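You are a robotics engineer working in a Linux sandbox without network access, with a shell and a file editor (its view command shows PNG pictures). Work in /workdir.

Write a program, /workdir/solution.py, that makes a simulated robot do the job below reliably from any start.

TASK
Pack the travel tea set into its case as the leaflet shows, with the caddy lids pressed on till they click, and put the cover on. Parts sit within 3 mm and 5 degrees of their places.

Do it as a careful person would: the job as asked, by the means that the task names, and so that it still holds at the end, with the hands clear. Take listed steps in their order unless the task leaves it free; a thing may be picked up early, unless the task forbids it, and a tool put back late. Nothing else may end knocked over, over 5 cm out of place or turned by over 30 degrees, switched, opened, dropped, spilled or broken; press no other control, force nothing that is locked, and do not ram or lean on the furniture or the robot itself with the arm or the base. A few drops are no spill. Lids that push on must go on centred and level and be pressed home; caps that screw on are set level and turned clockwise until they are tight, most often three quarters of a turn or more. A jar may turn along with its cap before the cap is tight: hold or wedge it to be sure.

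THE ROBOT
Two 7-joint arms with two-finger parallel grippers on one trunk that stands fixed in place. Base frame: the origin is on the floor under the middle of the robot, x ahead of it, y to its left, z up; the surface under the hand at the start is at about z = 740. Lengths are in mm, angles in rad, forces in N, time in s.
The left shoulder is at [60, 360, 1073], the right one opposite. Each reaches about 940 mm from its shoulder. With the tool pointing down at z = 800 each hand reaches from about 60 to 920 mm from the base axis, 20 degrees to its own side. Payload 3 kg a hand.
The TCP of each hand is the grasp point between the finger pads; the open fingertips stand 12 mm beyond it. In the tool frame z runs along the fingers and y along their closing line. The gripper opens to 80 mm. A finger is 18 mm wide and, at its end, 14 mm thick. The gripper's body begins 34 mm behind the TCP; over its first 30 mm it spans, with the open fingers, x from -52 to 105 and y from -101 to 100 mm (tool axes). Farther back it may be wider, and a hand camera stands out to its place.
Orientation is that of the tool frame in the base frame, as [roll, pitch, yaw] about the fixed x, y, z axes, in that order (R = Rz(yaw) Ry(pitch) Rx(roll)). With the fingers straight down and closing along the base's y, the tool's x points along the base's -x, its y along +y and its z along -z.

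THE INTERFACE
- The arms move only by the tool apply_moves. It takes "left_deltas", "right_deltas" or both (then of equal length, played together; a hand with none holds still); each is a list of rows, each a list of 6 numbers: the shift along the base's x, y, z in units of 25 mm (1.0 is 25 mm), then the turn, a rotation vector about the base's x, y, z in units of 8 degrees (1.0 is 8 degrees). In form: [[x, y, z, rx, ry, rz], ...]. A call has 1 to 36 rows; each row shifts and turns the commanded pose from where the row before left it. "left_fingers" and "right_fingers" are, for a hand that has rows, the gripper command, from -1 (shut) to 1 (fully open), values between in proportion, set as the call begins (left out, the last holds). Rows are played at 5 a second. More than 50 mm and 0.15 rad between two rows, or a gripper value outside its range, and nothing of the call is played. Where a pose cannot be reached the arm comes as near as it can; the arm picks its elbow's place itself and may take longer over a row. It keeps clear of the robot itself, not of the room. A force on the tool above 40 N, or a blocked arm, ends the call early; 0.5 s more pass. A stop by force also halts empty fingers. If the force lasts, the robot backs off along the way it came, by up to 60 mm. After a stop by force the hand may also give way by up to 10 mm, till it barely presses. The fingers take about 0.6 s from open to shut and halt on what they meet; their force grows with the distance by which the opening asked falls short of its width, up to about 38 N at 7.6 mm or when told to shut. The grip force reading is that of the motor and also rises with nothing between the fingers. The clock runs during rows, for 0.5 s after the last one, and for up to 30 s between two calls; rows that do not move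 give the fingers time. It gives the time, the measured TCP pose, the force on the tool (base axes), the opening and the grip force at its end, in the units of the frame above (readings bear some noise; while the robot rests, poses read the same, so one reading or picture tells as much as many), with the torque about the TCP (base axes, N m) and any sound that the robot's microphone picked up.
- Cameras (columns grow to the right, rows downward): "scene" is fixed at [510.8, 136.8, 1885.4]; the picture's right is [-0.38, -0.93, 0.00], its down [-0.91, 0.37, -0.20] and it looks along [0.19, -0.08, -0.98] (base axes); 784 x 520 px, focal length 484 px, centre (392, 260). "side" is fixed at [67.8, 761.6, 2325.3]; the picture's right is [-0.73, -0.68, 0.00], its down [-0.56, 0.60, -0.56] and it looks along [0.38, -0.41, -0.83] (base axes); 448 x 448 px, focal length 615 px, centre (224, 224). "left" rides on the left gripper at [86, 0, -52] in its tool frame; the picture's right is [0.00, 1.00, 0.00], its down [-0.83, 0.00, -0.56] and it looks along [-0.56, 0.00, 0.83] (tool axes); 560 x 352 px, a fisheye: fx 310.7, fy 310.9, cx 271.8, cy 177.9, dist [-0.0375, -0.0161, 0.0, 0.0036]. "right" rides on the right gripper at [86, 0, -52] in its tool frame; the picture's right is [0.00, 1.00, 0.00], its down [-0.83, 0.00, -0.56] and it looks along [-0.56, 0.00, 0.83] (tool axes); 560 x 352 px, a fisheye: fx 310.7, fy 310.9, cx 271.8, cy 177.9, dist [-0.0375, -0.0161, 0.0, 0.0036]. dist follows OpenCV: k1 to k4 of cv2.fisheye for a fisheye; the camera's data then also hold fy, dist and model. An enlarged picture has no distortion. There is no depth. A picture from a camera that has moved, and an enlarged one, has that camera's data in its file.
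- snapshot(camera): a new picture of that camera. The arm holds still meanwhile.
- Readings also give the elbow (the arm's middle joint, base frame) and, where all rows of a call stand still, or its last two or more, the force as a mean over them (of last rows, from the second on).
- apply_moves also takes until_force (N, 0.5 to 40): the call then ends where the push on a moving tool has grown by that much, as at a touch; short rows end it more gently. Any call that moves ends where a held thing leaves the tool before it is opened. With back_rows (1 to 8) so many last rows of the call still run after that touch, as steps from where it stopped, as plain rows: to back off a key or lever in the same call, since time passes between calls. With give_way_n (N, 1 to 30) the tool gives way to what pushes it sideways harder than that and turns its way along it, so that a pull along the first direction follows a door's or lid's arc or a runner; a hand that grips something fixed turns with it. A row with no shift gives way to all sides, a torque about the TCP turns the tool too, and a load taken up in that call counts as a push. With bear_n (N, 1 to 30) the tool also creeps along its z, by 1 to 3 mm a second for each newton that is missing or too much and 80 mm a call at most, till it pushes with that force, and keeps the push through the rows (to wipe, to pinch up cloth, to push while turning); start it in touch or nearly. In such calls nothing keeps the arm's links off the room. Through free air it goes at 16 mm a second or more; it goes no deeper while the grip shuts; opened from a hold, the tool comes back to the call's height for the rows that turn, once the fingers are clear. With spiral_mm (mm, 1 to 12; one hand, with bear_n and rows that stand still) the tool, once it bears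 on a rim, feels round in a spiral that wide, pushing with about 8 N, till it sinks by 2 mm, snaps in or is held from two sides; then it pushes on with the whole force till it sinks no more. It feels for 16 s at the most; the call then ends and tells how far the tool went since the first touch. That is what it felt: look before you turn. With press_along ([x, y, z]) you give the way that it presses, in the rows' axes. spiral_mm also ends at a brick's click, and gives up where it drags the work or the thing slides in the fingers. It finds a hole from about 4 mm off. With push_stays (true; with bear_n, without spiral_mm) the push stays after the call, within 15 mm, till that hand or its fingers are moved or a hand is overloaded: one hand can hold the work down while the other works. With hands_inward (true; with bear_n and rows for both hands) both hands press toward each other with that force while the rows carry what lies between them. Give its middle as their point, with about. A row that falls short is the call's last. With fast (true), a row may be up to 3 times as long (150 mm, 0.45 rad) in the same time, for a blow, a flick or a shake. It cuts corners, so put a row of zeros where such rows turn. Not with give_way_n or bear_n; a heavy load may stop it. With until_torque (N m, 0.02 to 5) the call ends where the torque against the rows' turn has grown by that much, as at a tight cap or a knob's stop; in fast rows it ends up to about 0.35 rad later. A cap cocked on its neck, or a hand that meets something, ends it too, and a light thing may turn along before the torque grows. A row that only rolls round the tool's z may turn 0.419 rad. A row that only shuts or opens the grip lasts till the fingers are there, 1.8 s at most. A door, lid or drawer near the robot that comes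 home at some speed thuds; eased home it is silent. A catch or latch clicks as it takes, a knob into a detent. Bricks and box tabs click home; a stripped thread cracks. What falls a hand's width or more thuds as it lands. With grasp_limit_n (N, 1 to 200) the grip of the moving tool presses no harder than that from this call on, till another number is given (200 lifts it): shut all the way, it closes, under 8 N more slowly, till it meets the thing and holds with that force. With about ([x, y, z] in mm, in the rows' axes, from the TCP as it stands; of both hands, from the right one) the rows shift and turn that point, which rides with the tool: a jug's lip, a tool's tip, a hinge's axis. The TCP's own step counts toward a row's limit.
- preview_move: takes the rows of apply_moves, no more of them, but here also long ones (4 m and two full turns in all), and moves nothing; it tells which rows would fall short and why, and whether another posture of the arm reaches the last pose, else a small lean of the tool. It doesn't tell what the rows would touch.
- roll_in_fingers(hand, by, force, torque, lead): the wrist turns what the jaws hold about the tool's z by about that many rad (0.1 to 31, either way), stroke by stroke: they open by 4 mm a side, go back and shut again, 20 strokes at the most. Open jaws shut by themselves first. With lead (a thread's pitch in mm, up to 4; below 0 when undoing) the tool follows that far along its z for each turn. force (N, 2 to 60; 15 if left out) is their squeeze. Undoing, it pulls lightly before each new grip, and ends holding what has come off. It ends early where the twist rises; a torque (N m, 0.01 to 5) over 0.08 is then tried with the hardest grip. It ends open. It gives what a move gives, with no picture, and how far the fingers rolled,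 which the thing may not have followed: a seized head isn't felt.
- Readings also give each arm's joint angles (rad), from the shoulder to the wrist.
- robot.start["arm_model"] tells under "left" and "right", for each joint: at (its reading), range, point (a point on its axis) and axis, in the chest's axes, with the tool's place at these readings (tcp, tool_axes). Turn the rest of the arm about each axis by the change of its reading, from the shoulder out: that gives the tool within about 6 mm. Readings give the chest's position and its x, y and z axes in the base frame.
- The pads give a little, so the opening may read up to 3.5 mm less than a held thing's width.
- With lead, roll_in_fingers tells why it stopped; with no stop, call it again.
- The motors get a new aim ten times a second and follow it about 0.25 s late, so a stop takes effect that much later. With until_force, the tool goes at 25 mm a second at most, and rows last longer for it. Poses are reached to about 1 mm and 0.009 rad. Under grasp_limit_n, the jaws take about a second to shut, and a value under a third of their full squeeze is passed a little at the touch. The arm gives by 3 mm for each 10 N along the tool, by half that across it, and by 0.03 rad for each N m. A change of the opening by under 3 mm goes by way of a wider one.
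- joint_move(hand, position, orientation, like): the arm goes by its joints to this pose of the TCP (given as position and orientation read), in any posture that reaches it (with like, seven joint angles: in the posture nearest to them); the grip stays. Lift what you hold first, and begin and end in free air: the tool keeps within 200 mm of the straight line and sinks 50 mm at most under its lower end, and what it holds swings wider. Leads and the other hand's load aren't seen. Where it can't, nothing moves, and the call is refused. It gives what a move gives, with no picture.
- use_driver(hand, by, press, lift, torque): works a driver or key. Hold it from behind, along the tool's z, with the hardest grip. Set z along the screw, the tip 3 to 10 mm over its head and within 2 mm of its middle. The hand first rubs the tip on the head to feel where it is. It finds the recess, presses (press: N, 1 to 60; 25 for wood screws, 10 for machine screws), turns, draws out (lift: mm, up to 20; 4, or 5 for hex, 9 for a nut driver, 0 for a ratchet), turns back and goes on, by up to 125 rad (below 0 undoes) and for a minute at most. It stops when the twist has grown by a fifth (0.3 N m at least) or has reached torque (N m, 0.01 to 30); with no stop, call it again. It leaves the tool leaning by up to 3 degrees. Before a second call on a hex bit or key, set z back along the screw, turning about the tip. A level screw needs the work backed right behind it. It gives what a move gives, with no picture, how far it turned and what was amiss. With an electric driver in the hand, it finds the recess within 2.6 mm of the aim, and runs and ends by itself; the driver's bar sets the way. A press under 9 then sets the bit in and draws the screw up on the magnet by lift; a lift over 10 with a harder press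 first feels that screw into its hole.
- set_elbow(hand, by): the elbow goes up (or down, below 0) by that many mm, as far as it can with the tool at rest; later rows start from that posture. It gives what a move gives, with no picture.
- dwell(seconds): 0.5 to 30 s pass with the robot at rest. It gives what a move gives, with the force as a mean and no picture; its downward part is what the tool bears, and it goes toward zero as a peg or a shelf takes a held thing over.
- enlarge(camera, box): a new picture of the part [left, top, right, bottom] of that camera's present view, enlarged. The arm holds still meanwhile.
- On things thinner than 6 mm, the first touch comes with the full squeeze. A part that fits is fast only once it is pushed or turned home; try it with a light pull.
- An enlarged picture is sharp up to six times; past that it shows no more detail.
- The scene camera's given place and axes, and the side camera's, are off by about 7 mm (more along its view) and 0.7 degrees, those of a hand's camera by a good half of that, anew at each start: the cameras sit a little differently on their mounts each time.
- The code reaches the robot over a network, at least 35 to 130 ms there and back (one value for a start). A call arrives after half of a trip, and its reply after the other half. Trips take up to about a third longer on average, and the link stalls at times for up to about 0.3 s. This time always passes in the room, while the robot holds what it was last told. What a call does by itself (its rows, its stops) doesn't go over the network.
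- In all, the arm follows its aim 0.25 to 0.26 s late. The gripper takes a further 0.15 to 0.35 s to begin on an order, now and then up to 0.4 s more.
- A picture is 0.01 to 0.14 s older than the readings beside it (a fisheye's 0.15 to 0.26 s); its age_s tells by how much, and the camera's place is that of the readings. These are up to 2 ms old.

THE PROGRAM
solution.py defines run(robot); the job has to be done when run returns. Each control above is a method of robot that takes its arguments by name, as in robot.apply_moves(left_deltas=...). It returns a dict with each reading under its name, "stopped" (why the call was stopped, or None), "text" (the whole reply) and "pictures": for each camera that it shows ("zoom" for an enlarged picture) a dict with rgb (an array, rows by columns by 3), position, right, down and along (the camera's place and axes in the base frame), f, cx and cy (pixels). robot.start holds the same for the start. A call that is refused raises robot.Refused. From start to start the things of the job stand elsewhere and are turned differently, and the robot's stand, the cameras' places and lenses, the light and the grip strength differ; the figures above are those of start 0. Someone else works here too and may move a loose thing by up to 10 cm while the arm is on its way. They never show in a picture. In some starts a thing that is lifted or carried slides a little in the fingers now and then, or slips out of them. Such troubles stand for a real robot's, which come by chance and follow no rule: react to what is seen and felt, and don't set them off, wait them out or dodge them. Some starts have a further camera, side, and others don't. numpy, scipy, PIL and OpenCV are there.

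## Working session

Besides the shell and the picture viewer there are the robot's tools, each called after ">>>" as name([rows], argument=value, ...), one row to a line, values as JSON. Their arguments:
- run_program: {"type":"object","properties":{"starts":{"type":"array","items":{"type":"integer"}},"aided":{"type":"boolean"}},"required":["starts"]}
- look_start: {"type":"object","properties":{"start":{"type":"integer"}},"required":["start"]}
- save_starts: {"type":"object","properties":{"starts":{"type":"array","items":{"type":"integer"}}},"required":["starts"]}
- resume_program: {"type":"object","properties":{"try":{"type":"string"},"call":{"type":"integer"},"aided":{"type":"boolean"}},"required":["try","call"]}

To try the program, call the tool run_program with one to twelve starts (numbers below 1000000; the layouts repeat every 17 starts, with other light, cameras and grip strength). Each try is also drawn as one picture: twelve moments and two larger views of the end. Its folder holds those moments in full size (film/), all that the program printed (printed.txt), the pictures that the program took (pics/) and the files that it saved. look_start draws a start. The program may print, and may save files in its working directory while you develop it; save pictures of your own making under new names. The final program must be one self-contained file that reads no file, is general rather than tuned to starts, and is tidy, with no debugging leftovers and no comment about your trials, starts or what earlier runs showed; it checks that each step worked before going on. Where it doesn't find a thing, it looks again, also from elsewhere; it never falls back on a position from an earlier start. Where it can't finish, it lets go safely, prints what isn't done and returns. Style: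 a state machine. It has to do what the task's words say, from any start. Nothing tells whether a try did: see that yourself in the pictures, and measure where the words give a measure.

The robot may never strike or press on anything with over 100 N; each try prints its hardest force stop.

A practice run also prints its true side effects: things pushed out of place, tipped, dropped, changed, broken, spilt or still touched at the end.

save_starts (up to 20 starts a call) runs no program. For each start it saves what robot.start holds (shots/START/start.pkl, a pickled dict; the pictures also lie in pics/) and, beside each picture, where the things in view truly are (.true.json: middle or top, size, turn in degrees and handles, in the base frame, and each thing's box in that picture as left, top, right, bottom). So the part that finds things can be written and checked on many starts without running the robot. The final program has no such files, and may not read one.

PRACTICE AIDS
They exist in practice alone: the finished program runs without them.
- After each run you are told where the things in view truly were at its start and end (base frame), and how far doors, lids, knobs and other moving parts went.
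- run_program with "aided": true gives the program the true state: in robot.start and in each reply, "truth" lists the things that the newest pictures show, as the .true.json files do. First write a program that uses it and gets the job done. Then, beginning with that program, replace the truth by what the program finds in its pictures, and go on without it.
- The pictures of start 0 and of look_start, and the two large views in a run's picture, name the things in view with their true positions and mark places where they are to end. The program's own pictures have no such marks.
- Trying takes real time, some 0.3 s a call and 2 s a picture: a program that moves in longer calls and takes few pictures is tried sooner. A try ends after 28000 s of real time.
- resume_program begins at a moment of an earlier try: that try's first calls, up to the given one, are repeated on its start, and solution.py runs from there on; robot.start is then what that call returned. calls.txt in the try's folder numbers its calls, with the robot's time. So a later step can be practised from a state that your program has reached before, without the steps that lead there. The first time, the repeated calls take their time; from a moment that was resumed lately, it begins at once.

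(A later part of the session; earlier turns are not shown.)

```bash
cd /workdir && sed -n 368,398p src/a_shapes.py; cat src/c_search.py
```

```text
        + [along([(x, y, 0), (x, y, COVER_TOP)], 7.0) for x in (-141, 141) for y in (-96, 96)])),
    Tube([(-50, COVER_TOP, 6), (-50, 98, 6), (-46.5, 106.5, 6), (-38, 110, 6),
          (38, 110, 6), (46.5, 106.5, 6), (50, 98, 6), (50, COVER_TOP, 6)])],
    np.pi, width=12, grips=((101, 0, 0),), spread=20.0, across=True, squeeze=200.0)
SCOOP = Kind("scoop", "wood", [
    Bar([(-8.7, 0), (8.7, 0), (14, 5.4), (14, 17.8), (11, 17.8), (11, 7.7), (7.3, 3.4), (-7.3, 3.4), (-11, 7.7),
         (-11, 17.8), (-14, 17.8), (-14, 5.4)], 55, (2, 3, 4, 9, 10, 11))],
    np.pi, width=28, across=True,
    grips=((11, 0, 0), (12.5, 0, 1), (11, 12, 0.5), (11, 24, 1.2), (11, 34, 2.2), (11, 44, 4)))
CUP = Kind("cup", "green", [
    Lathe([(0, 0), (12.1, 0), (13.3, 1), (26.3, 30.9), (25.7, 32), (24.3, 32), (23.9, 31.1), (13.9, 9.3), (0, 9.3)],
          (7,))],
    rims=((26.3, 31.5),), width=53, grips=((23, 0, 0), (25, 0, 1)), mouth=(21.0, 31.5))
BLUE_CADDY, RED_CADDY = caddy("blue"), caddy("red")
CADDY_LID = Kind("caddy lid", "gold", [
    Lathe([(0, 9.5), (20.3, 9.5), (20.3, 0), (23, 0), (23, 12.2), (21.5, 14.4), (0, 14.4)], (5,))],
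    rims=((23, 12.2),), width=46, grips=((2.5, 0, 0), (4, 0, 1)), squeeze=30.0)
PITCHER = Kind("pitcher", "green", [
    LippedLathe([(0, 0), (24, 0), (27, 2.8), (27, 57.1), (26.3, 58), (24.5, 58), (24, 57.1), (24, 5.2), (0, 5.2)],
                (7,))],
    2 * np.pi, rims=((27, 57.5), (24.3, 57.5)), width=54, grips=((30, 0, 0), (38, 0, 1)), mouth=(24.0, 57.5))
TEAPOT = Kind("teapot", "green", [
    Lathe([(0, 0), (22, 0), (31.7, 14.2), (31.7, 33.5), (24.2, 49.2), (22.7, 50.2), (21.4, 49.1), (29.5, 33),
           (29.5, 14), (21, 3), (0, 3)], (6,)),
    Tube([(-30, 36.5, 3.3), (-44, 39.3, 3.3), (-50.6, 37.8, 3.3), (-54.2, 31, 3.3), (-53.4, 23, 3.3),
          (-48.1, 17.2, 3.3), (-32, 14.7, 3.3)]),
    Tube([(32, 22.3, 6.4), (41.1, 25.8, 5.8), (44.7, 28.9, 5.5), (53.3, 46.8, 3.5)], True)],
    2 * np.pi, rims=((21.5, 49.2),), width=64, squeeze=30.0,
    grips=((22.5, 0, 0), (25, 0, 1), (22.5, 5, 1.5), (27, 0, 3), (13, 0, 0), (13, 6, 1)), mouth=(21.4, 49.1))
STRAINER = Kind("strainer", "steel", [
    Lathe([(0, 0), (14.5, 0), (23, 13), (23, 17.6), (28.7, 17.6), (28.7, 26.6), (21, 26.6), (21, 14), (13.4, 2.4),


# ---------------------------------------------------------------- searching the table

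WORKSPACE = np.array([(560.0, -660.0), (1100.0, 560.0)])
HUES = {"green": (110, 185), "gold": (66, 105), "cork": (53, 72), "wood": (25, 56), "red": (-20, 28),
        "blue": (-155, -80)}     # direction, in degrees, of (log red/green, log green/blue) seen from grey


def tint(colours):
    return np.log((colours[..., :2] + 4) / (colours[..., 1:] + 4))


def has_colour(tints, colour):
    strength = norm(tints)
    if colour == "steel":
        return strength < 0.12
    low, high = HUES[colour]
    hue = np.arctan2(tints[..., 1], tints[..., 0]) / DEG
    return ((hue - low) % 360 < high - low) & (strength > {"green": 0.08, "blue": 0.12}.get(colour, 0.2))


def workspace_grid(z, cell):
    x, y = (np.arange(low, high, cell) for low, high in WORKSPACE.T)
    return np.stack([*np.meshgrid(x, y, indexing="ij"), np.full((len(x), len(y)), z)], -1)


def peaks(score, floor, apart, most):
    """The highest local maxima of an image, as (row, column)."""
    tops = (score >= cv2.dilate(score, np.ones((apart, apart), np.uint8))) & (score > floor)
    return np.argwhere(tops)[np.argsort(-score[tops])[:most]]


class Search:
    """Finds things on the table in one view."""

    def __init__(self, view, table):
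        self.view, self.table = view, table
        colours, inside = self.flat(table, 8.0)
        tints = tint(colours[inside])
        self.grey = np.median(np.vstack([tints[norm(tints) < 0.25], (0, 0)]), 0)

    def flat(self, z, cell):
        """The view laid out on the level plane at z (rows along x), and where it shows that plane."""
        pixels = self.view.project(workspace_grid(z, cell))
        colours = sample(self.view.smooth, pixels)
        return colours, self.view.covers(pixels) & (colours.sum(-1) > 3)

    def mask(self, colour, z, cell):
        colours, inside = self.flat(z, cell)
        return has_colour(tint(colours) - self.grey, colour) & inside

    def colour_share(self, thing, others):
        """The share of the thing's visible skin that has its colour."""
        points = thing.skin()
        points = points[::max(1, len(points) // 300)]
        points = points[self.view.visible(points, thing, others)]
        tints = tint(sample(self.view.smooth, self.view.project(points))) - self.grey
        return has_colour(tints, thing.kind.colour).mean() if len(points) > 5 else 0.0

    def ring_guesses(self, kind):
        """Places where the circles of a round thing show."""
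        score = 0.0
        for radius, height in kind.rims:
            offsets = np.stack(np.mgrid[-32:33, -32:33][::-1], -1).astype(float)
            ring = np.exp(-(norm(offsets) - radius) ** 2)
            kernel = doubled(unit(offsets)) * (ring / ring.sum())[..., None]
            edges = edge_field(self.flat(self.table + height, 1.0)[0], 0.8)
            score = score + sum(cv2.filter2D(edges[..., k], -1, kernel[..., k]) for k in (0, 1)) / len(kind.rims)
        return [upright(*(WORKSPACE[0] + peak), self.table) for peak in peaks(score, 0.12, 9, 24)]

    def shape_guesses(self, kind, cell, height, depth):
        """Places and turns at which an oblong thing, from depth below the height to as far above, fills its colour."""
        mask = self.mask(kind.colour, self.table + height, cell).astype(np.float32)
        if not mask.any():
            return []
        sight = workspace_grid(self.table + height, cell)[mask > 0].mean(0) - self.view.eye
        parallax = np.outer([-depth, 0, depth], sight / sight[2] - UP)[:, None, None]
        half = int((kind.radius + depth) / cell) + 9
        offsets = np.stack([*np.mgrid[-half:half + 1, -half:half + 1] * cell, np.zeros((2 * half + 1,) * 2)], -1)
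        low, high = kind.skin.min(0), kind.skin.max(0)
        best, best_yaw = np.zeros_like(mask), np.zeros_like(mask)
        for yaw in np.arange(0, kind.period, 5 * DEG):
            local = (offsets + parallax) @ rot(UP * yaw)
            outside = Block(low - UP, high).distance(local + UP * high[2] / 2).min(0)
            top = (outside < 0) & (depth_in_pockets(local[1]) < 0 if kind is CASE else True)
            around = ~top & (outside < 8 * cell)
            kernel = top / top.sum() - 0.7 * around / around.sum()
            score = cv2.filter2D(mask, -1, kernel, borderType=cv2.BORDER_CONSTANT)
            best_yaw[score > best], best = yaw, np.maximum(score, best)
        return [upright(*(WORKSPACE[0] + peak * cell), self.table, best_yaw[tuple(peak)])
                for peak in peaks(best, 0.3, 15, 3)]

    def guesses(self, kind):
        if kind.rims:
            return self.ring_guesses(kind)
        return self.shape_guesses(kind, *{CASE: (3.0, CASE_TOP, 0), COVER: (3.0, 40, 40), SCOOP: (1.5, 12, 0)}[kind])

    def has_its_colour(self, thing, others):
        return self.colour_share(thing, others) > {"red": 0.12, "blue": 0.12, "wood": 0.45}.get(thing.kind.colour, 0.68)

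    def settle(self, thing, others):
        """Fits a guess. Returns the evidence for it: the edges found, less a price for those missed."""
        if thing.kind in (TEAPOT, PITCHER):
            orient(thing, self.view, others, 3)
        elif thing.kind.period:
            swivel(thing, self.view, others, np.arange(-4, 4.1, 2) * DEG, thing.kind.radius / 4, 2.0)
        else:
            slide(thing, self.view, others, 3, 1.0)
        fit_well(thing, [self.view], others)
        return thing.edges_seen * (thing.match - 0.4) * self.has_its_colour(thing, others)

    def find(self, wanted, known):
        """The things, of the wanted kinds and beside the known ones, that the view shows."""
        sites = []
        for kind in dict.fromkeys(wanted):
            guesses = (Thing(kind, pose) for pose in self.guesses(kind))
            likely = (thing for thing in guesses if not overlaps(thing, known)
                      and (kind.radius > 50 and not kind.rims or self.has_its_colour(thing, known)))
            for thing in islice(likely, wanted.count(kind) + 4):
                evidence = self.settle(thing, known)
                if evidence > 4 and not overlaps(thing, known):
                    sites.append((evidence, thing))
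        groups = []
        for evidence, thing in sorted(sites, key=lambda site: -site[0]):
            group = next((group for first, group in groups if overlaps(thing, [first])), None)
            if group is None:
                groups.append((thing, group := {}))
            group.setdefault(thing.kind, (evidence, thing))
        table = np.array([[group.get(kind, (0,))[0] for kind in wanted] for _, group in groups]).reshape(-1, len(wanted))
        return [groups[i][1][wanted[j]][1] for i, j in zip(*linear_sum_assignment(-table)) if table[i, j] > 0]


def overlaps(thing, others):
    """Whether the thing would stand where one of the others does."""
    for other in others:
        if norm(thing.middle[:2] - other.middle[:2]) < thing.kind.radius + other.kind.radius:
            for a, b in ((thing, other), (other, thing)):
                hull = cv2.convexHull(carry(a.pose, a.kind.body.skin)[:, :2].astype(np.float32))
                if cv2.pointPolygonTest(hull, tuple(b.middle[:2]), True) > -8:
                    return True
    return False


# ---------------------------------------------------------------- things that have fallen

def postures(kind):
    """Rotations that sample the ways in which a thing may lie, but for a round one's turn about its axis."""
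    if kind.period:
        angles = [(yaw, pitch, roll) for yaw in range(0, 180, 9) for pitch in (0, -15, 15)
                  for roll in (0, -30, 30, -90, 90, 180)]
    else:
        angles = [(yaw, lean, 0) for lean in range(0, 181, 15)
                  for yaw in np.linspace(0, 360, max(1, round(22 * np.sin(lean * DEG))), endpoint=False)]
    return Rotation.from_euler("ZYX", angles, degrees=True).as_matrix()


def strange_sites(kind, search, first_view, known):
    """Points over the table at which edges of the kind's colour show that were not there at first."""
    view = search.view
    scale = view.pixels_per_mm(known[0].position)
    strange = has_colour(tint(view.smooth) - search.grey, kind.colour) * norm(view.edge_field(1.0))
    strange *= cv2.GaussianBlur(norm(view.smooth - first_view.smooth), (0, 0), 2 * scale) > 12
    for thing in known:
        if thing.kind is CASE:
            rims = np.vstack([rectangle(-141, 141, -96, 96, z, 2.0)[0] for z in (0, CASE_RIM)])
            strange[view.painted(view.project(carry(thing.pose, rims)), 4 * scale)] = 0
        elif kind.colour in (thing.kind.colour, "steel"):
            strange[view.painted(view.project(carry(thing.pose, thing.kind.fine_skin)), 2.5 * scale)] = 0
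    score = cv2.GaussianBlur(strange.astype(np.float32), (0, 0), 0.55 * kind.radius * scale)
    sites = view.on_plane(peaks(score, 0.008, int(60 * scale), 9)[:, ::-1].astype(float), search.table + 40)
    return [site for site in sites if (WORKSPACE[0] < site[:2]).all() and (site[:2] < WORKSPACE[1]).all()][:3]


def rough_poses(kind, site, views, known, table):
    """For each posture, the place near the first view's ray through the site that agrees best with the edges of the
    kind's colour that known things do not account for. The best poses come first."""
    ray = (site - views[0].eye) / (site - views[0].eye)[2]
    steps = np.mgrid[-24:25:4, -24:25:4, 8:97:4].reshape(3, -1).T + UP * (table - site[2])
    places, sights, found = site + steps @ np.array([(1, 0, 0), (0, 1, 0), ray]), [], []
    for view in views:
        scale = view.pixels_per_mm(site)
        coloured = has_colour(tint(view.smooth) - Search(view, table).grey, kind.colour)
        counted = view.painted(np.argwhere(coloured)[:, ::-1], 1.5 * scale)
        for thing in known:
            if thing.kind.colour == kind.colour and norm(thing.middle - site) < 200:
                counted &= ~view.painted(view.outline(thing, known)[1], 2.6 * scale)
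        image = cv2.GaussianBlur(view.edge_field(0.6 * scale) * counted[..., None], (0, 0), 1.6 * scale)
        growth = norm(site - view.eye) / norm(places - view.eye)
        sights.append((view, image, view.project(places)[:, None], growth[:, None, None]))
    for axes in postures(kind):
        thing, score = Thing(kind, make_pose(site - axes[:, 2] * kind.height / 2, axes)), 0.0
        for view, image, middles, growth in sights:
            _, pixels, normals = (column[::3] for column in view.outline(thing, []))
            edges = sample(image, middles + growth * (pixels - view.project(site)))
            score = score + np.einsum("ijk,jk", edges, doubled(normals)) / np.sqrt(len(pixels) + 1)
        score[places[:, 2] - site[2] + thing.skin()[:, 2].min() < table - 6] = 0
        found.append((score.max(), shifted(thing.pose, places[score.argmax()] - site)))
    return [pose for _, pose in sorted(found, key=lambda pair: -pair[0])]


def rests(thing, others, table):
    """Whether the thing touches the table or another thing, without sinking in."""
    skin = thing.skin()
    return abs(min(skin[:, 2].min() - table, *(other.distance(skin).min() for other in others))) < 3.5


def find_fallen(kind, site, views, known, table, places):
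    """A thing of the kind that lies in any way near the site, or stands in one of the places; else None."""
    poses = rough_poses(kind.body, site, views, known, table)
    flip = make_pose(UP * kind.height, np.diag([1.0, -1.0, -1.0]))
    trials = [Thing(kind.body, pose) for pose in poses[:10] + [pose @ flip for pose in poses[:2]] + places]
    for trial in trials:
        fit(trial, views, known, FREE, (5, 4, 3, 2, 1.2, 0.7, 0.5))
    trials = [trial for trial in trials if rests(trial, known, table)]
    if not trials:
        return None
    thing = Thing(kind, likeliest(trials).pose)
    if kind.period == 2 * np.pi:
        turned = [thing.pose @ upright(0, 0, 0, turn) for turn in np.arange(0, 360, 10) * DEG]
        thing = fit_from(turned, kind, views, known, FREE)
    return thing if fit_well(thing, views, known, FREE) > 0.42 else None


def find_cover(search):
    """The cover, also where it rests aslant on other things; else None."""
    view, trials = search.view, []
    for guess in search.guesses(COVER)[:2]:
        ray = (view.eye - guess[:3, 3]) / (view.eye - guess[:3, 3])[2]
        for height, *tilt in [(0, 0, 0), (35, 0, 0), (30, 0.2, 0), (30, -0.2, 0), (30, 0, 0.15), (30, 0, -0.15)]:
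            trials.append(Thing(COVER, shifted(guess, ray * height) @ make_pose(matrix=rot((*tilt, 0)))))
            swivel(trials[-1], view, [], np.array([-4, 0, 4]) * DEG, 24, 4.0)
            fit(trials[-1], [view], [], FREE, (10, 7, 5, 3, 2, 1.2, 0.7, 0.5))
    return max((trial for trial in trials if trial.match > 0.45), key=lambda trial: trial.match, default=None)
```

```bash
cd /workdir && cat src/d_robot.py src/e_plan.py
```

```text
# ---------------------------------------------------------------- the robot

TOOL_DOWN = np.diag([-1.0, 1.0, -1.0])
CAMERA_PLACE = np.array([86.0, 0.0, -52.0])     # in the tool frame
CAMERA_AXIS = np.array([-0.5624, 0.0, 0.8269])
FULL_OPENING = 80.0
HIGH = 910.0        # at this height of the TCP the hand clears everything on the table
ROW_UNITS = np.repeat([25.0, 8 * DEG], 3)


class Trouble(Exception):
    """Something did not go as planned; the job takes stock and tries again."""


def tool_axes(yaw, tilt=0.0, lean=0.0):
    """Fingers down, tilted about their closing line (above 0: the camera rises), then that line leaned and turned."""
    angles = np.stack(np.broadcast_arrays(yaw, lean, tilt), -1)
    return Rotation.from_euler("ZXY", angles.reshape(-1, 3)).as_matrix().reshape(*angles.shape, 3) @ TOOL_DOWN


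class Arm:
    """One arm: its readings, its reach and its moves. Every move starts from the measured pose."""
    UPPER_ARM, FOREARM, FOREARM_BEND, WRIST_OFFSET, HAND_LENGTH = 326.6, 392.8, 0.2116, 88.0, 207.0

    def __init__(self, rig, name):
        self.rig, self.name, self.side = rig, name, 1 if name == "left" else -1
        self.shoulder = np.add(rig.start["chest position"], rig.start["arm_model"][name]["point"][0])

    def reading(self, what):
        return self.rig.readings[f"{self.name}_{what}"]

    @property
    def pose(self):
        return make_pose(self.reading("position"), Rotation.from_euler("xyz", self.reading("orientation")).as_matrix())

    @property
    def width(self):
        return self.reading("width")

    def bearing(self, position):
        return np.arctan2(position[..., 1] - self.shoulder[1], position[..., 0] - self.shoulder[0])

    def posture(self, poses):
        """For tool poses, with the elbow up: the reach to spare, the sine of the wrist's bend and the hand's turn.

        The turn is that of the last joint: 0 with the camera toward the shoulder.
        """
        flange = poses[..., :3, 3] - self.HAND_LENGTH * poses[..., :3, 2]
        outward = unit(np.cross(poses[..., :3, 2], np.cross(UP, flange - self.shoulder)))
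        line = flange - self.WRIST_OFFSET * outward - self.shoulder
        span = norm(line)
        cosine = (span ** 2 + self.FOREARM ** 2 - self.UPPER_ARM ** 2) / (2 * span * self.FOREARM)
        slope = np.arcsin(line[..., 2] / span) - np.arccos(np.clip(cosine, -1, 1)) - self.FOREARM_BEND
        forearm = unit(line * (1, 1, 0)) * np.cos(slope)[..., None] + UP * np.sin(slope)[..., None]
        turn = np.arctan2(-self.side * (outward * poses[..., :3, 1]).sum(-1), -(outward * poses[..., :3, 0]).sum(-1))
        spare = self.UPPER_ARM + self.FOREARM - span
        return spare, (forearm * outward).sum(-1), wrap(turn + np.pi / 4) - np.pi / 4

    def reaches(self, poses, spare=2.0):
        left, bend, turn = self.posture(poses)
        return (left > spare) & (left < 400) & (bend > -0.15) & (turn > -202 * DEG) & (turn < 105 * DEG)

    def split(self, pose):
        """A pose as (x, y, z, yaw, tilt, lean), the yaw within the hand's range."""
        yaw, lean, tilt = Rotation.from_matrix(pose[:3, :3] @ TOOL_DOWN).as_euler("ZXY")
        middle = self.bearing(pose[:3, 3]) - self.side * np.pi / 4
        return np.r_[pose[:3, 3], wrap(yaw - middle) + middle, tilt, lean]

    def between(self, first, last, shares):
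        a, b = self.split(first), self.split(last)
        return np.array([make_pose(x[:3], tool_axes(*x[3:])) for x in a + np.outer(shares, b - a)])

    def drawn_in(self, pose, radius):
        outward = (pose[:3, 3] - self.shoulder) * (1, 1, 0)
        return shifted(pose, -unit(outward) * max(norm(outward) - radius, 0))

    def way(self, first, last, wide_load=False):
        """The stops from first to last and the poses on the way.

        The hand is drawn in first if it cannot turn far out, or if its load would sweep the back of the table.
        """
        for radius in (2000, 780, 740, 700, 660, 620)[wide_load:]:
            stops = [first, self.drawn_in(first, radius), self.drawn_in(last, radius), last]
            poses = np.vstack([self.between(a, b, np.linspace(0, 1, 30)) for a, b in zip(stops, stops[1:])])
            spare = self.posture(poses)[0]
            if spare.min() > min(spare[0], spare[-1], 10) - 1:
                break
        return stops, poses

    def route(self, stops, stride):
        """Poses, one a row, through the stops; the steps are shorter near each stop."""
        poses = [self.pose]
        for stop in stops:
            change = self.split(stop) - self.split(poses[-1])
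            if len(poses) > 1 and not change.round(2).any():
                continue
            count = int(1.3 * max(norm(change[:3]) / stride, abs(change[3:]).sum() / 0.14)) + 1
            shares = np.arange(1, count + 1) / count
            poses += list(self.between(poses[-1], stop, shares - 0.28 * np.sin(2 * np.pi * shares) / (2 * np.pi)))
        return poses

    def apply(self, rows, opening=None, **options):
        if opening is not None:
            options[f"{self.name}_fingers"] = float(np.clip(2 * opening / FULL_OPENING - 1, -1, 1))
        return self.rig.call("apply_moves", **{f"{self.name}_deltas": np.round(rows, 5).tolist()}, **options)

    def play(self, stops, stride=46.0, rest=1, **options):
        """Goes through the stops. Returns why the arm stopped early, or None."""
        poses = self.route(stops, stride)
        rows = [difference(b, a) / ROW_UNITS for a, b in zip(poses, poses[1:])] + [np.zeros(6)] * rest
        for first in range(0, len(rows), 36):
            stopped = self.apply(rows[first:first + 36], **options)["stopped"]
            if stopped:
                return stopped
        return None

    def move(self, *stops, **options):
        """Goes through the stops in free air."""
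        for way in (stops, stops[-1:]):
            stopped = self.play(way, **options)
            if stopped:
                raise Trouble(f"the {self.name} arm {stopped}")
            if norm(difference(stops[-1], self.pose) / (6, 6, 6, 0.08, 0.08, 0.08)) < 1:
                return
        raise Trouble(f"the {self.name} arm did not get where it was sent")

    def swing(self, target, **options):
        """Goes to the target high over the table."""
        self.move(*self.way(shifted(self.pose, UP * max(HIGH - self.pose[2, 3], 0)), target)[0], **options)

    def trim(self, target, point=np.zeros(3), tolerance=0.5, turn=0.9 * DEG, tries=4):
        """Brings a point of the tool's frame to where the target has it. A turn smaller than the given one is left."""
        for _ in range(tries):
            miss = carry(target, point) - carry(self.pose, point)
            if norm(difference(target, self.pose)[3:]) > turn:
                self.move(target)
            elif norm(miss * (1, 1, 0.6)) > tolerance:
                self.move(shifted(self.pose, miss))
            else:
                return

    def grip(self, opening, rows=4, **options):
        self.apply(np.zeros((rows, 6)), opening, **options)

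    def viewpoint(self, target, distance, axes):
        """The tool pose from which the camera looks at the target; far out, it looks more aslant than asked."""
        across = unit(np.cross(target - self.shoulder, UP))
        for slant in np.arange(0, 50, 4) * DEG:
            turned = rot(across * slant) @ axes
            level, sight = target - turned @ CAMERA_PLACE, turned @ CAMERA_AXIS
            pose = make_pose(level - max(distance, (level[2] - HIGH) / min(sight[2], -0.3)) * sight, turned)
            if self.reaches(pose, 15):
                return pose
        return None

    def home(self):
        return make_pose(self.shoulder + (350, self.side * 70, -40), tool_axes(0.0))


def hand_part(block, tool):
    foot = np.r_[(block.low[:2] + block.high[:2]) / 2, block.low[2]]
    return Thing(Kind("hand", "black", [Block(block.low - foot, block.high - foot)]), tool @ make_pose(foot))


class Rig:
    """The robot's arms and cameras."""

    def __init__(self, robot):
        self.robot, self.start, self.readings = robot, robot.start, dict(robot.start)
        self.arms = [Arm(self, "left"), Arm(self, "right")]
        self.mounts = {camera: np.zeros(6) for camera in ("scene", "left", "right")}

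    def call(self, control, **arguments):
        reply = getattr(self.robot, control)(**arguments)
        self.readings.update({"heard": None, **reply})
        return reply

    def lens(self, camera):
        """The camera's whole view, from where it is now."""
        data = self.start["pictures"][camera]
        for arm in self.arms:
            if arm.name == camera:
                axes = Rotation.from_euler("xyz", self.start[f"{camera}_orientation"]).as_matrix()
                moved = arm.pose @ inverse(make_pose(self.start[f"{camera}_position"], axes))
                data = dict(data, position=carry(moved, data["position"]),
                            **{key: moved[:3, :3] @ data[key] for key in ("right", "down", "along")})
        return Lens(data, self.mounts[camera])

    def _enlarge(self, camera, low, high):
        return self.call("enlarge", camera=camera, box=np.r_[low, high].round(1).tolist())["pictures"]["zoom"]

    def look(self, camera, points):
        """An enlarged picture of the part of the camera's view that holds the points."""
        lens = self.lens(camera)
        pixels = np.clip(lens.project(points), 0, lens.size)
        low, high = pixels.min(0) - 4, pixels.max(0) + 4
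        half = np.maximum(high - low, 60) / 2
        middle = np.clip((low + high) / 2, np.minimum(half, lens.size / 2), np.maximum(lens.size - half, lens.size / 2))
        data = self._enlarge(camera, np.maximum(middle - half, 0), np.minimum(middle + half, lens.size))
        blockers = [hand_part(block, arm.pose) for arm in self.arms
                    for block in fingers(arm.width) + (HAND_BODY[:1] if arm.name == camera else HAND_BODY)]
        return View(data, self.mounts[camera], blockers)

    def panorama(self, corners, mm_per_pixel=0.8):
        """The scene camera's view of a flat region, put together from enlarged pictures."""
        lens = self.lens("scene")
        zoom = max(1.0, 1 / (mm_per_pixel * lens.pixels_per_mm(corners.mean(0))))
        outline = lens.project(corners).astype(np.float32)
        low, high = np.maximum(outline.min(0), 0), np.minimum(outline.max(0), lens.size)
        tile = lens.size / zoom
        counts = np.ceil((high - low) / (tile - 2)).astype(int)
        whole = dict(lens.data, f=lens.data["f"] * zoom, cx=(lens.data["cx"] - low[0]) * zoom,
                     cy=(lens.data["cy"] - low[1]) * zoom)
        whole["rgb"] = np.zeros((*np.ceil((high - low) * zoom).astype(int)[::-1], 3), np.uint8)
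        for index in np.ndindex(*counts):
            corner = np.minimum(low + (tile - 2) * index, lens.size - tile)
            square = (corner + tile * np.array([(0, 0), (1, 0), (1, 1), (0, 1)])).astype(np.float32)
            if cv2.intersectConvexConvex(square, cv2.convexHull(outline))[0] > 0:
                data = self._enlarge("scene", corner, corner + tile)
                scale = whole["f"] / data["f"]
                warp = np.array([[scale, 0, whole["cx"] - 0.5 - scale * (data["cx"] - 0.5)],
                                 [0, scale, whole["cy"] - 0.5 - scale * (data["cy"] - 0.5)]])
                cv2.warpAffine(data["rgb"], warp, whole["rgb"].shape[1::-1], whole["rgb"], cv2.INTER_LINEAR,
                               cv2.BORDER_TRANSPARENT)
        return View(whole, self.mounts["scene"])


# ---------------------------------------------------------------- planning grasps

class Relief:
    """The heights of things over the table, widened by a choice of margins."""

    def __init__(self, things, table):
        self.low = WORKSPACE[0] - 100
        self.heights = np.full(np.rint(np.ptp(WORKSPACE, axis=0) + 200).astype(int), table, np.float32)
        for thing in things:
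            points = carry(thing.pose, thing.kind.fine_skin)
            cells = np.clip((points[:, :2] - self.low + 0.5).astype(int), 0, np.array(self.heights.shape) - 1)
            np.maximum.at(self.heights, tuple(cells.T), points[:, 2].astype(np.float32))
        self.widened = {}

    def rise(self, poses, points, margin):
        """For each pose, how far it must go up for its points to clear everything."""
        if margin not in self.widened:
            disc = norm(np.moveaxis(np.mgrid[-margin:margin + 1, -margin:margin + 1], 0, -1)) < margin + 0.5
            self.widened[margin] = cv2.dilate(self.heights, disc.astype(np.uint8))
        rows = (make_pose((*-self.low, 0)) @ poses).reshape(-1, 4, 4)[:, :3].swapaxes(0, 1).astype(np.float32)
        columns, rises = np.c_[points, np.ones(len(points))].T.astype(np.float32), np.zeros(rows.shape[1])
        for first in range(0, len(rises), 64):
            x, y, z = rows[:, first:first + 64] @ columns
            under = cv2.remap(self.widened[margin], y, x, cv2.INTER_NEAREST, borderMode=cv2.BORDER_REPLICATE)
            rises[first:first + 64] = (under - z).max(1)
        return rises.reshape(poses.shape[:-2])


BODY_POINTS = np.vstack([block.skin(14.0) for block in HAND_BODY])
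MARGINS = {1: 6.0, 2: 3.5, 3: 2.2, 5: 1.0, 8: 0.3, 12: 0.0}      # room beside the fingers, and its cost


def finger_points(opening):
    return np.vstack([block.skin(4.6) for block in fingers(opening)])


def hand_points(opening):
    return np.vstack([finger_points(opening), BODY_POINTS])


class Manner(Enum):
    LIFT = auto()
    TUG = auto()            # pinched, it slides along the table
    HOOK = auto()           # it slides along the table with the fingers spread in its mouth
    DRAG = auto()           # it slides under the fingertips that press on it
    PUSH = auto()           # it slides or rolls ahead of the fingers


def styles(thing, manner):
    """Ways to take hold, as (height of the pads' middle, their offset from the axis, tilt, lean, cost)."""
    kind, grips = thing.kind, thing.kind.grips
    slants = [(tilt, 0) for tilt in (-26, -20, -14, -8, 0, 8, 14, 20, 26, 32, 38, 44)]
    if kind is COVER:
        slants = [(0, lean) for lean in range(-36, 37, 6)]
    elif thing.toppled:
        band = kind.skin[kind.skin[:, 1] > kind.skin[:, 1].max() - 0.3, 2]
        heights = [(height, 0) for height in np.linspace(band.min(), band.max(), 1 + int(np.ptp(band) / 9))]
        heights += [(band.max() + 4, 2)] + [(band.min() - under, under / 2) for under in (4, 9, 10.5, 12)]
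        return np.array([(height, offset, tilt * DEG, 0, cost + (abs(height - kind.height / 2) + abs(offset)) / 15)
                         for height, cost in heights for offset in ((0, -30, 30) if kind.across else (0,))
                         for tilt in range(-175, 180, 10)])
    elif manner is Manner.HOOK:
        radius, height = kind.mouth
        room = np.sqrt(radius ** 2 - 14.5 ** 2) - 8.5
        grips = [(height - 7, share * room, 2 + 2 * share) for share in (0, 0.5, 1)]
        slants = [(tilt, 0) for tilt in (8, 26, 32, 38, 44, 49)]
    return np.array([(tips + 9 * (np.cos(tilt) + abs(np.sin(tilt))), shift, tilt, lean, cost)
                     for tips, offset, cost in grips for tilt, lean in np.array(slants) * DEG
                     for shift in {offset, -offset}])


def grasps(kind, ways, yaws):
    """Tool poses in a thing's frame, by style and by turn about its axis."""
    tools = [make_pose((offset, 0, height), tool_axes(0.0, tilt, lean)) @ make_pose(-3 * UP)
             for height, offset, tilt, lean, _ in ways]
    return np.array([upright(*kind.hold) @ upright(0, 0, 0, yaw) for yaw in yaws]) @ np.array(tools)[:, None]


def poses_of(positions, axes):
    """An array of poses from arrays of positions and of axes that broadcast together."""
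    poses = np.tile(np.eye(4), (*np.broadcast_shapes(positions.shape[:-1], axes.shape[:-2]), 1, 1))
    poses[..., :3, :3], poses[..., :3, 3] = axes, positions
    return poses


@dataclass
class Plan:
    arm: Arm
    thing: Thing
    goal: np.ndarray        # the thing's pose at the end
    grasp: np.ndarray       # the tool's pose in the thing's frame
    opening: float          # of the fingers as they come down
    manner: Manner
    cost: float
    pick: np.ndarray = None     # the tool's pose when it took hold
    attempts: int = 0           # to seat the thing


def cheapest(plans):
    return min(filter(None, plans), key=lambda plan: plan.cost, default=None)


def least_cost(plans):
    return min((plan.cost for plan in plans), default=np.inf)


class Planner:
    """Chooses the arm and the grasp that take a thing from where it is to a goal."""

    def __init__(self, arms, thing, others, table, manner=Manner.LIFT):
        self.arms, self.thing, self.table, self.manner = arms, thing, table, manner
        self.relief, self.own_relief = Relief(others, table), Relief([thing], table - 100)
        kind, ways = thing.kind, styles(thing, manner)
        width = np.ptp(kind.skin[:, 1]) if thing.toppled else kind.width
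        self.opening = 0.0 if manner in (Manner.HOOK, Manner.PUSH) else width + kind.spread
        self.fingers = finger_points(self.opening)
        self.yaws = np.arange(0, 360, 180 if kind.across else 7.5) * DEG
        self.grasps, self.prices = grasps(kind, ways, self.yaws), ways[:, -1]
        self.usable = manner is Manner.HOOK or self.passes_thing(thing.pose @ self.grasps)
        self.picks = self.rate(thing.pose, True)

    def passes_thing(self, poses):
        """Whether the hand can come down to the tool poses without meeting the thing itself."""
        return self.own_relief.rise(poses, hand_points(self.opening + 4), 3) < -0.3

    def rate_tools(self, arm, poses, wanted):
        """The cost of each wanted pose of the tool, and the room beside the fingers there."""
        possible = wanted & (poses[..., 2, 2] < -0.45)
        for lift in (0, 60):
            possible[possible] = arm.reaches(make_pose(UP * lift) @ poses[possible])
        possible[possible] = self.relief.rise(poses[possible], BODY_POINTS, 10) < -4
        room, cost = np.zeros(possible.shape), np.full(possible.shape, np.inf)
        for margin, price in MARGINS.items():
            possible[possible] = self.relief.rise(poses[possible], self.fingers, margin) < -1
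            room[possible], cost[possible] = margin, price
        tools = poses[room > 0]
        spare, bend, turn = arm.posture(tools)
        strain = 4 * np.exp(-spare / 8) + np.exp((0.1 - bend) / 0.2) + ((turn + 0.6) / 2.2) ** 2
        slant = (np.arccos(np.minimum(-tools[:, 2, 2], 1)) / (31 * DEG)) ** 2
        cost[room > 0] += strain + slant + 40 * tools[:, 2, 1] ** 2 * (self.thing.kind is not COVER)
        return cost, room

    def rate(self, pose, wanted):
        """For each arm, the ratings of the wanted grasps on the thing at that pose."""
        return {arm: self.rate_tools(arm, pose @ self.grasps, wanted & self.usable) for arm in self.arms}

    def plan(self, arm, goal, grasp, room, cost):
        wider = np.clip(2 * room - 4, 0, 9) if self.manner in (Manner.LIFT, Manner.TUG) else 0
        return Plan(arm, self.thing, goal, grasp, min(self.opening + wider, FULL_OPENING), self.manner, cost)

    def akin(self, ratings):
        """The grasps that hold the thing like one of those rated possible."""
        possible = np.any([np.isfinite(cost) for cost, _ in ratings.values()], 0)
        return possible if self.thing.kind.period == 2 * np.pi else possible.any(1, keepdims=True)

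    def way_is_free(self, arm, start, goal, grasp, room=8):
        if self.manner is Manner.LIFT:
            return arm.reaches(arm.way(shifted(start @ grasp, UP * 60), shifted(goal @ grasp, UP * 60))[1], 0.0).all()
        path = arm.between(start @ grasp, goal @ grasp, np.linspace(0, 1, 16))
        skin = carry(inverse(grasp), self.thing.kind.skin + UP * 3)
        margin = next((margin for margin in (8, 5, 2) if self.relief.rise(path[0], skin, margin) < 0), 0)
        return (arm.reaches(path).all() and self.relief.rise(path[1:], skin, margin).max() < 0
                and self.relief.rise(path, hand_points(self.opening), int(min(room, 8))).max() < -3)

    def link(self, start, picks, goal, places):
        """The cheapest plan from start to goal with the rated grasps, or None."""
        kind, plans = self.thing.kind, []
        spins = self.yaws[:, None] - self.yaws
        allowed = np.abs(wrap(spins, kind.period)) < 0.01 if kind.period else np.ones(spins.shape, bool)
        for arm in self.arms:
            (pick, room), (place, _) = picks[arm], places[arm]
            rows = np.flatnonzero(np.isfinite(pick.min(1) + place.min(1)))
            first, last = (arm.posture(pose @ self.grasps[rows])[2] for pose in (start, goal))
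            costs = self.prices[rows, None, None] + pick[rows, :, None] + place[rows, None]
            costs = np.where(allowed, costs + 0.4 * abs(first[:, :, None] - last[:, None]), np.inf)
            for row, i, j in zip(*np.unravel_index(np.argsort(costs, None)[:30], costs.shape)):
                grasp, end = self.grasps[rows[row], i], goal @ upright(0, 0, 0, spins[j, i])
                if np.isfinite(costs[row, i, j]) and self.way_is_free(arm, start, end, grasp):
                    plans.append(self.plan(arm, end, grasp, room[rows[row], i], costs[row, i, j]))
                    break
        return cheapest(plans)

    def direct(self, goal):
        return self.link(self.thing.pose, self.picks, goal, self.rate(goal, self.akin(self.picks)))

    def by_way_of(self, spots, goal, later):
        """The first leg of a way to the goal on which the thing is put down at one of the spots, or None.

        later is the planner for the second leg.
        """
        places, ways = later.rate(goal, True), []
        if not (self.akin(self.picks).any() and later.akin(places).any()):
            return None
        for spot in islice((spot for spot in spots if self.relief.rise(spot, self.thing.kind.skin, 12) < 1), 600):
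            first = self.direct(spot)
            second = first and later.link(spot, later.rate(spot, later.akin(places)), goal, places)
            if second:
                first.cost += second.cost
                ways.append(first)
                if len(ways) == 16:
                    break
        return cheapest(ways)

    def righting(self, places):
        """The move that does most to stand a fallen thing up: it is set on its edge at one of the places, and settles.

        If it will still lie then, its top shall point to the shoulder, for the next move.
        """
        kind, plans = self.thing.kind, []
        yaws, tilts = (grid.ravel() * DEG for grid in np.mgrid[0:360:30, -48:64:6])
        for arm, (pick, room) in self.picks.items():
            prices = self.prices + pick.min(1)
            for style in sorted(np.flatnonzero(prices < 14), key=prices.__getitem__):
                grasp = self.grasps[style, pick[style].argmin()]
                axes = tool_axes(yaws, tilts) @ grasp[:3, :3].T
                leans = np.arccos(np.clip(axes[:, 2, 2], -1, 1)) / DEG
                rests = kind.resting[np.minimum(leans + 12, 180).astype(int)]
                level = axes[:, :, 2] * (1, 1, 0)
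                lowest = (axes[:, 2] @ kind.skin.T).min(1, keepdims=True)
                goals = poses_of(places[:, None] - level * kind.height / 2 - lowest * UP, axes)
                facing = unit(arm.shoulder - places) @ unit(level).T
                costs = prices[style] + rests / 5 + abs(leans - rests) / 20 + (rests > 0) * (14 - 4 * facing)
                costs += self.rate_tools(arm, goals @ grasp, costs < least_cost(plans))[0]
                best = np.unravel_index(costs.argmin(), costs.shape)
                if costs[best] < least_cost(plans) and self.way_is_free(arm, self.thing.pose, goals[best], grasp):
                    plans.append(self.plan(arm, goals[best], grasp, room[style, pick[style].argmin()], costs[best]))
        return cheapest(plans)

    def push(self, crowding):
        """The push with shut fingers that does most to lessen the crowding, a cost of the place of the thing's middle."""
        thing, plans = self.thing, []
        gaps, heights, yaws, tilts = (grid.ravel() for grid in np.meshgrid(
            range(24, 76, 4), (self.table + 17, thing.middle[2] + 11), range(0, 360, 30), range(-26, 43, 13)))
        for way in heading(np.arange(0, 360, 15) * DEG):
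            gains = {distance: crowding(thing.middle) - crowding(thing.middle + distance * way) for distance in (35, 60, 85)}
            if max(gains.values()) < 0.3:
                continue
            behind = thing.middle * (1, 1, 0) - np.outer(gaps, way) + np.outer(heights, UP)
            tools = poses_of(behind, tool_axes(yaws * DEG, tilts * DEG))
            usable = self.passes_thing(tools)
            for arm in self.arms:
                costs, room = self.rate_tools(arm, tools, usable)
                best = (costs + gaps / 8).argmin()
                for distance, gain in gains.items():
                    goal, grasp = shifted(thing.pose, distance * way), inverse(thing.pose) @ tools[best]
                    cost = costs[best] - 2 * gain
                    if gain > 0.3 and cost < least_cost(plans) and self.way_is_free(arm, thing.pose, goal, grasp, room[best]):
                        plans.append(self.plan(arm, goal, grasp, room[best], cost))
        return cheapest(plans)
```

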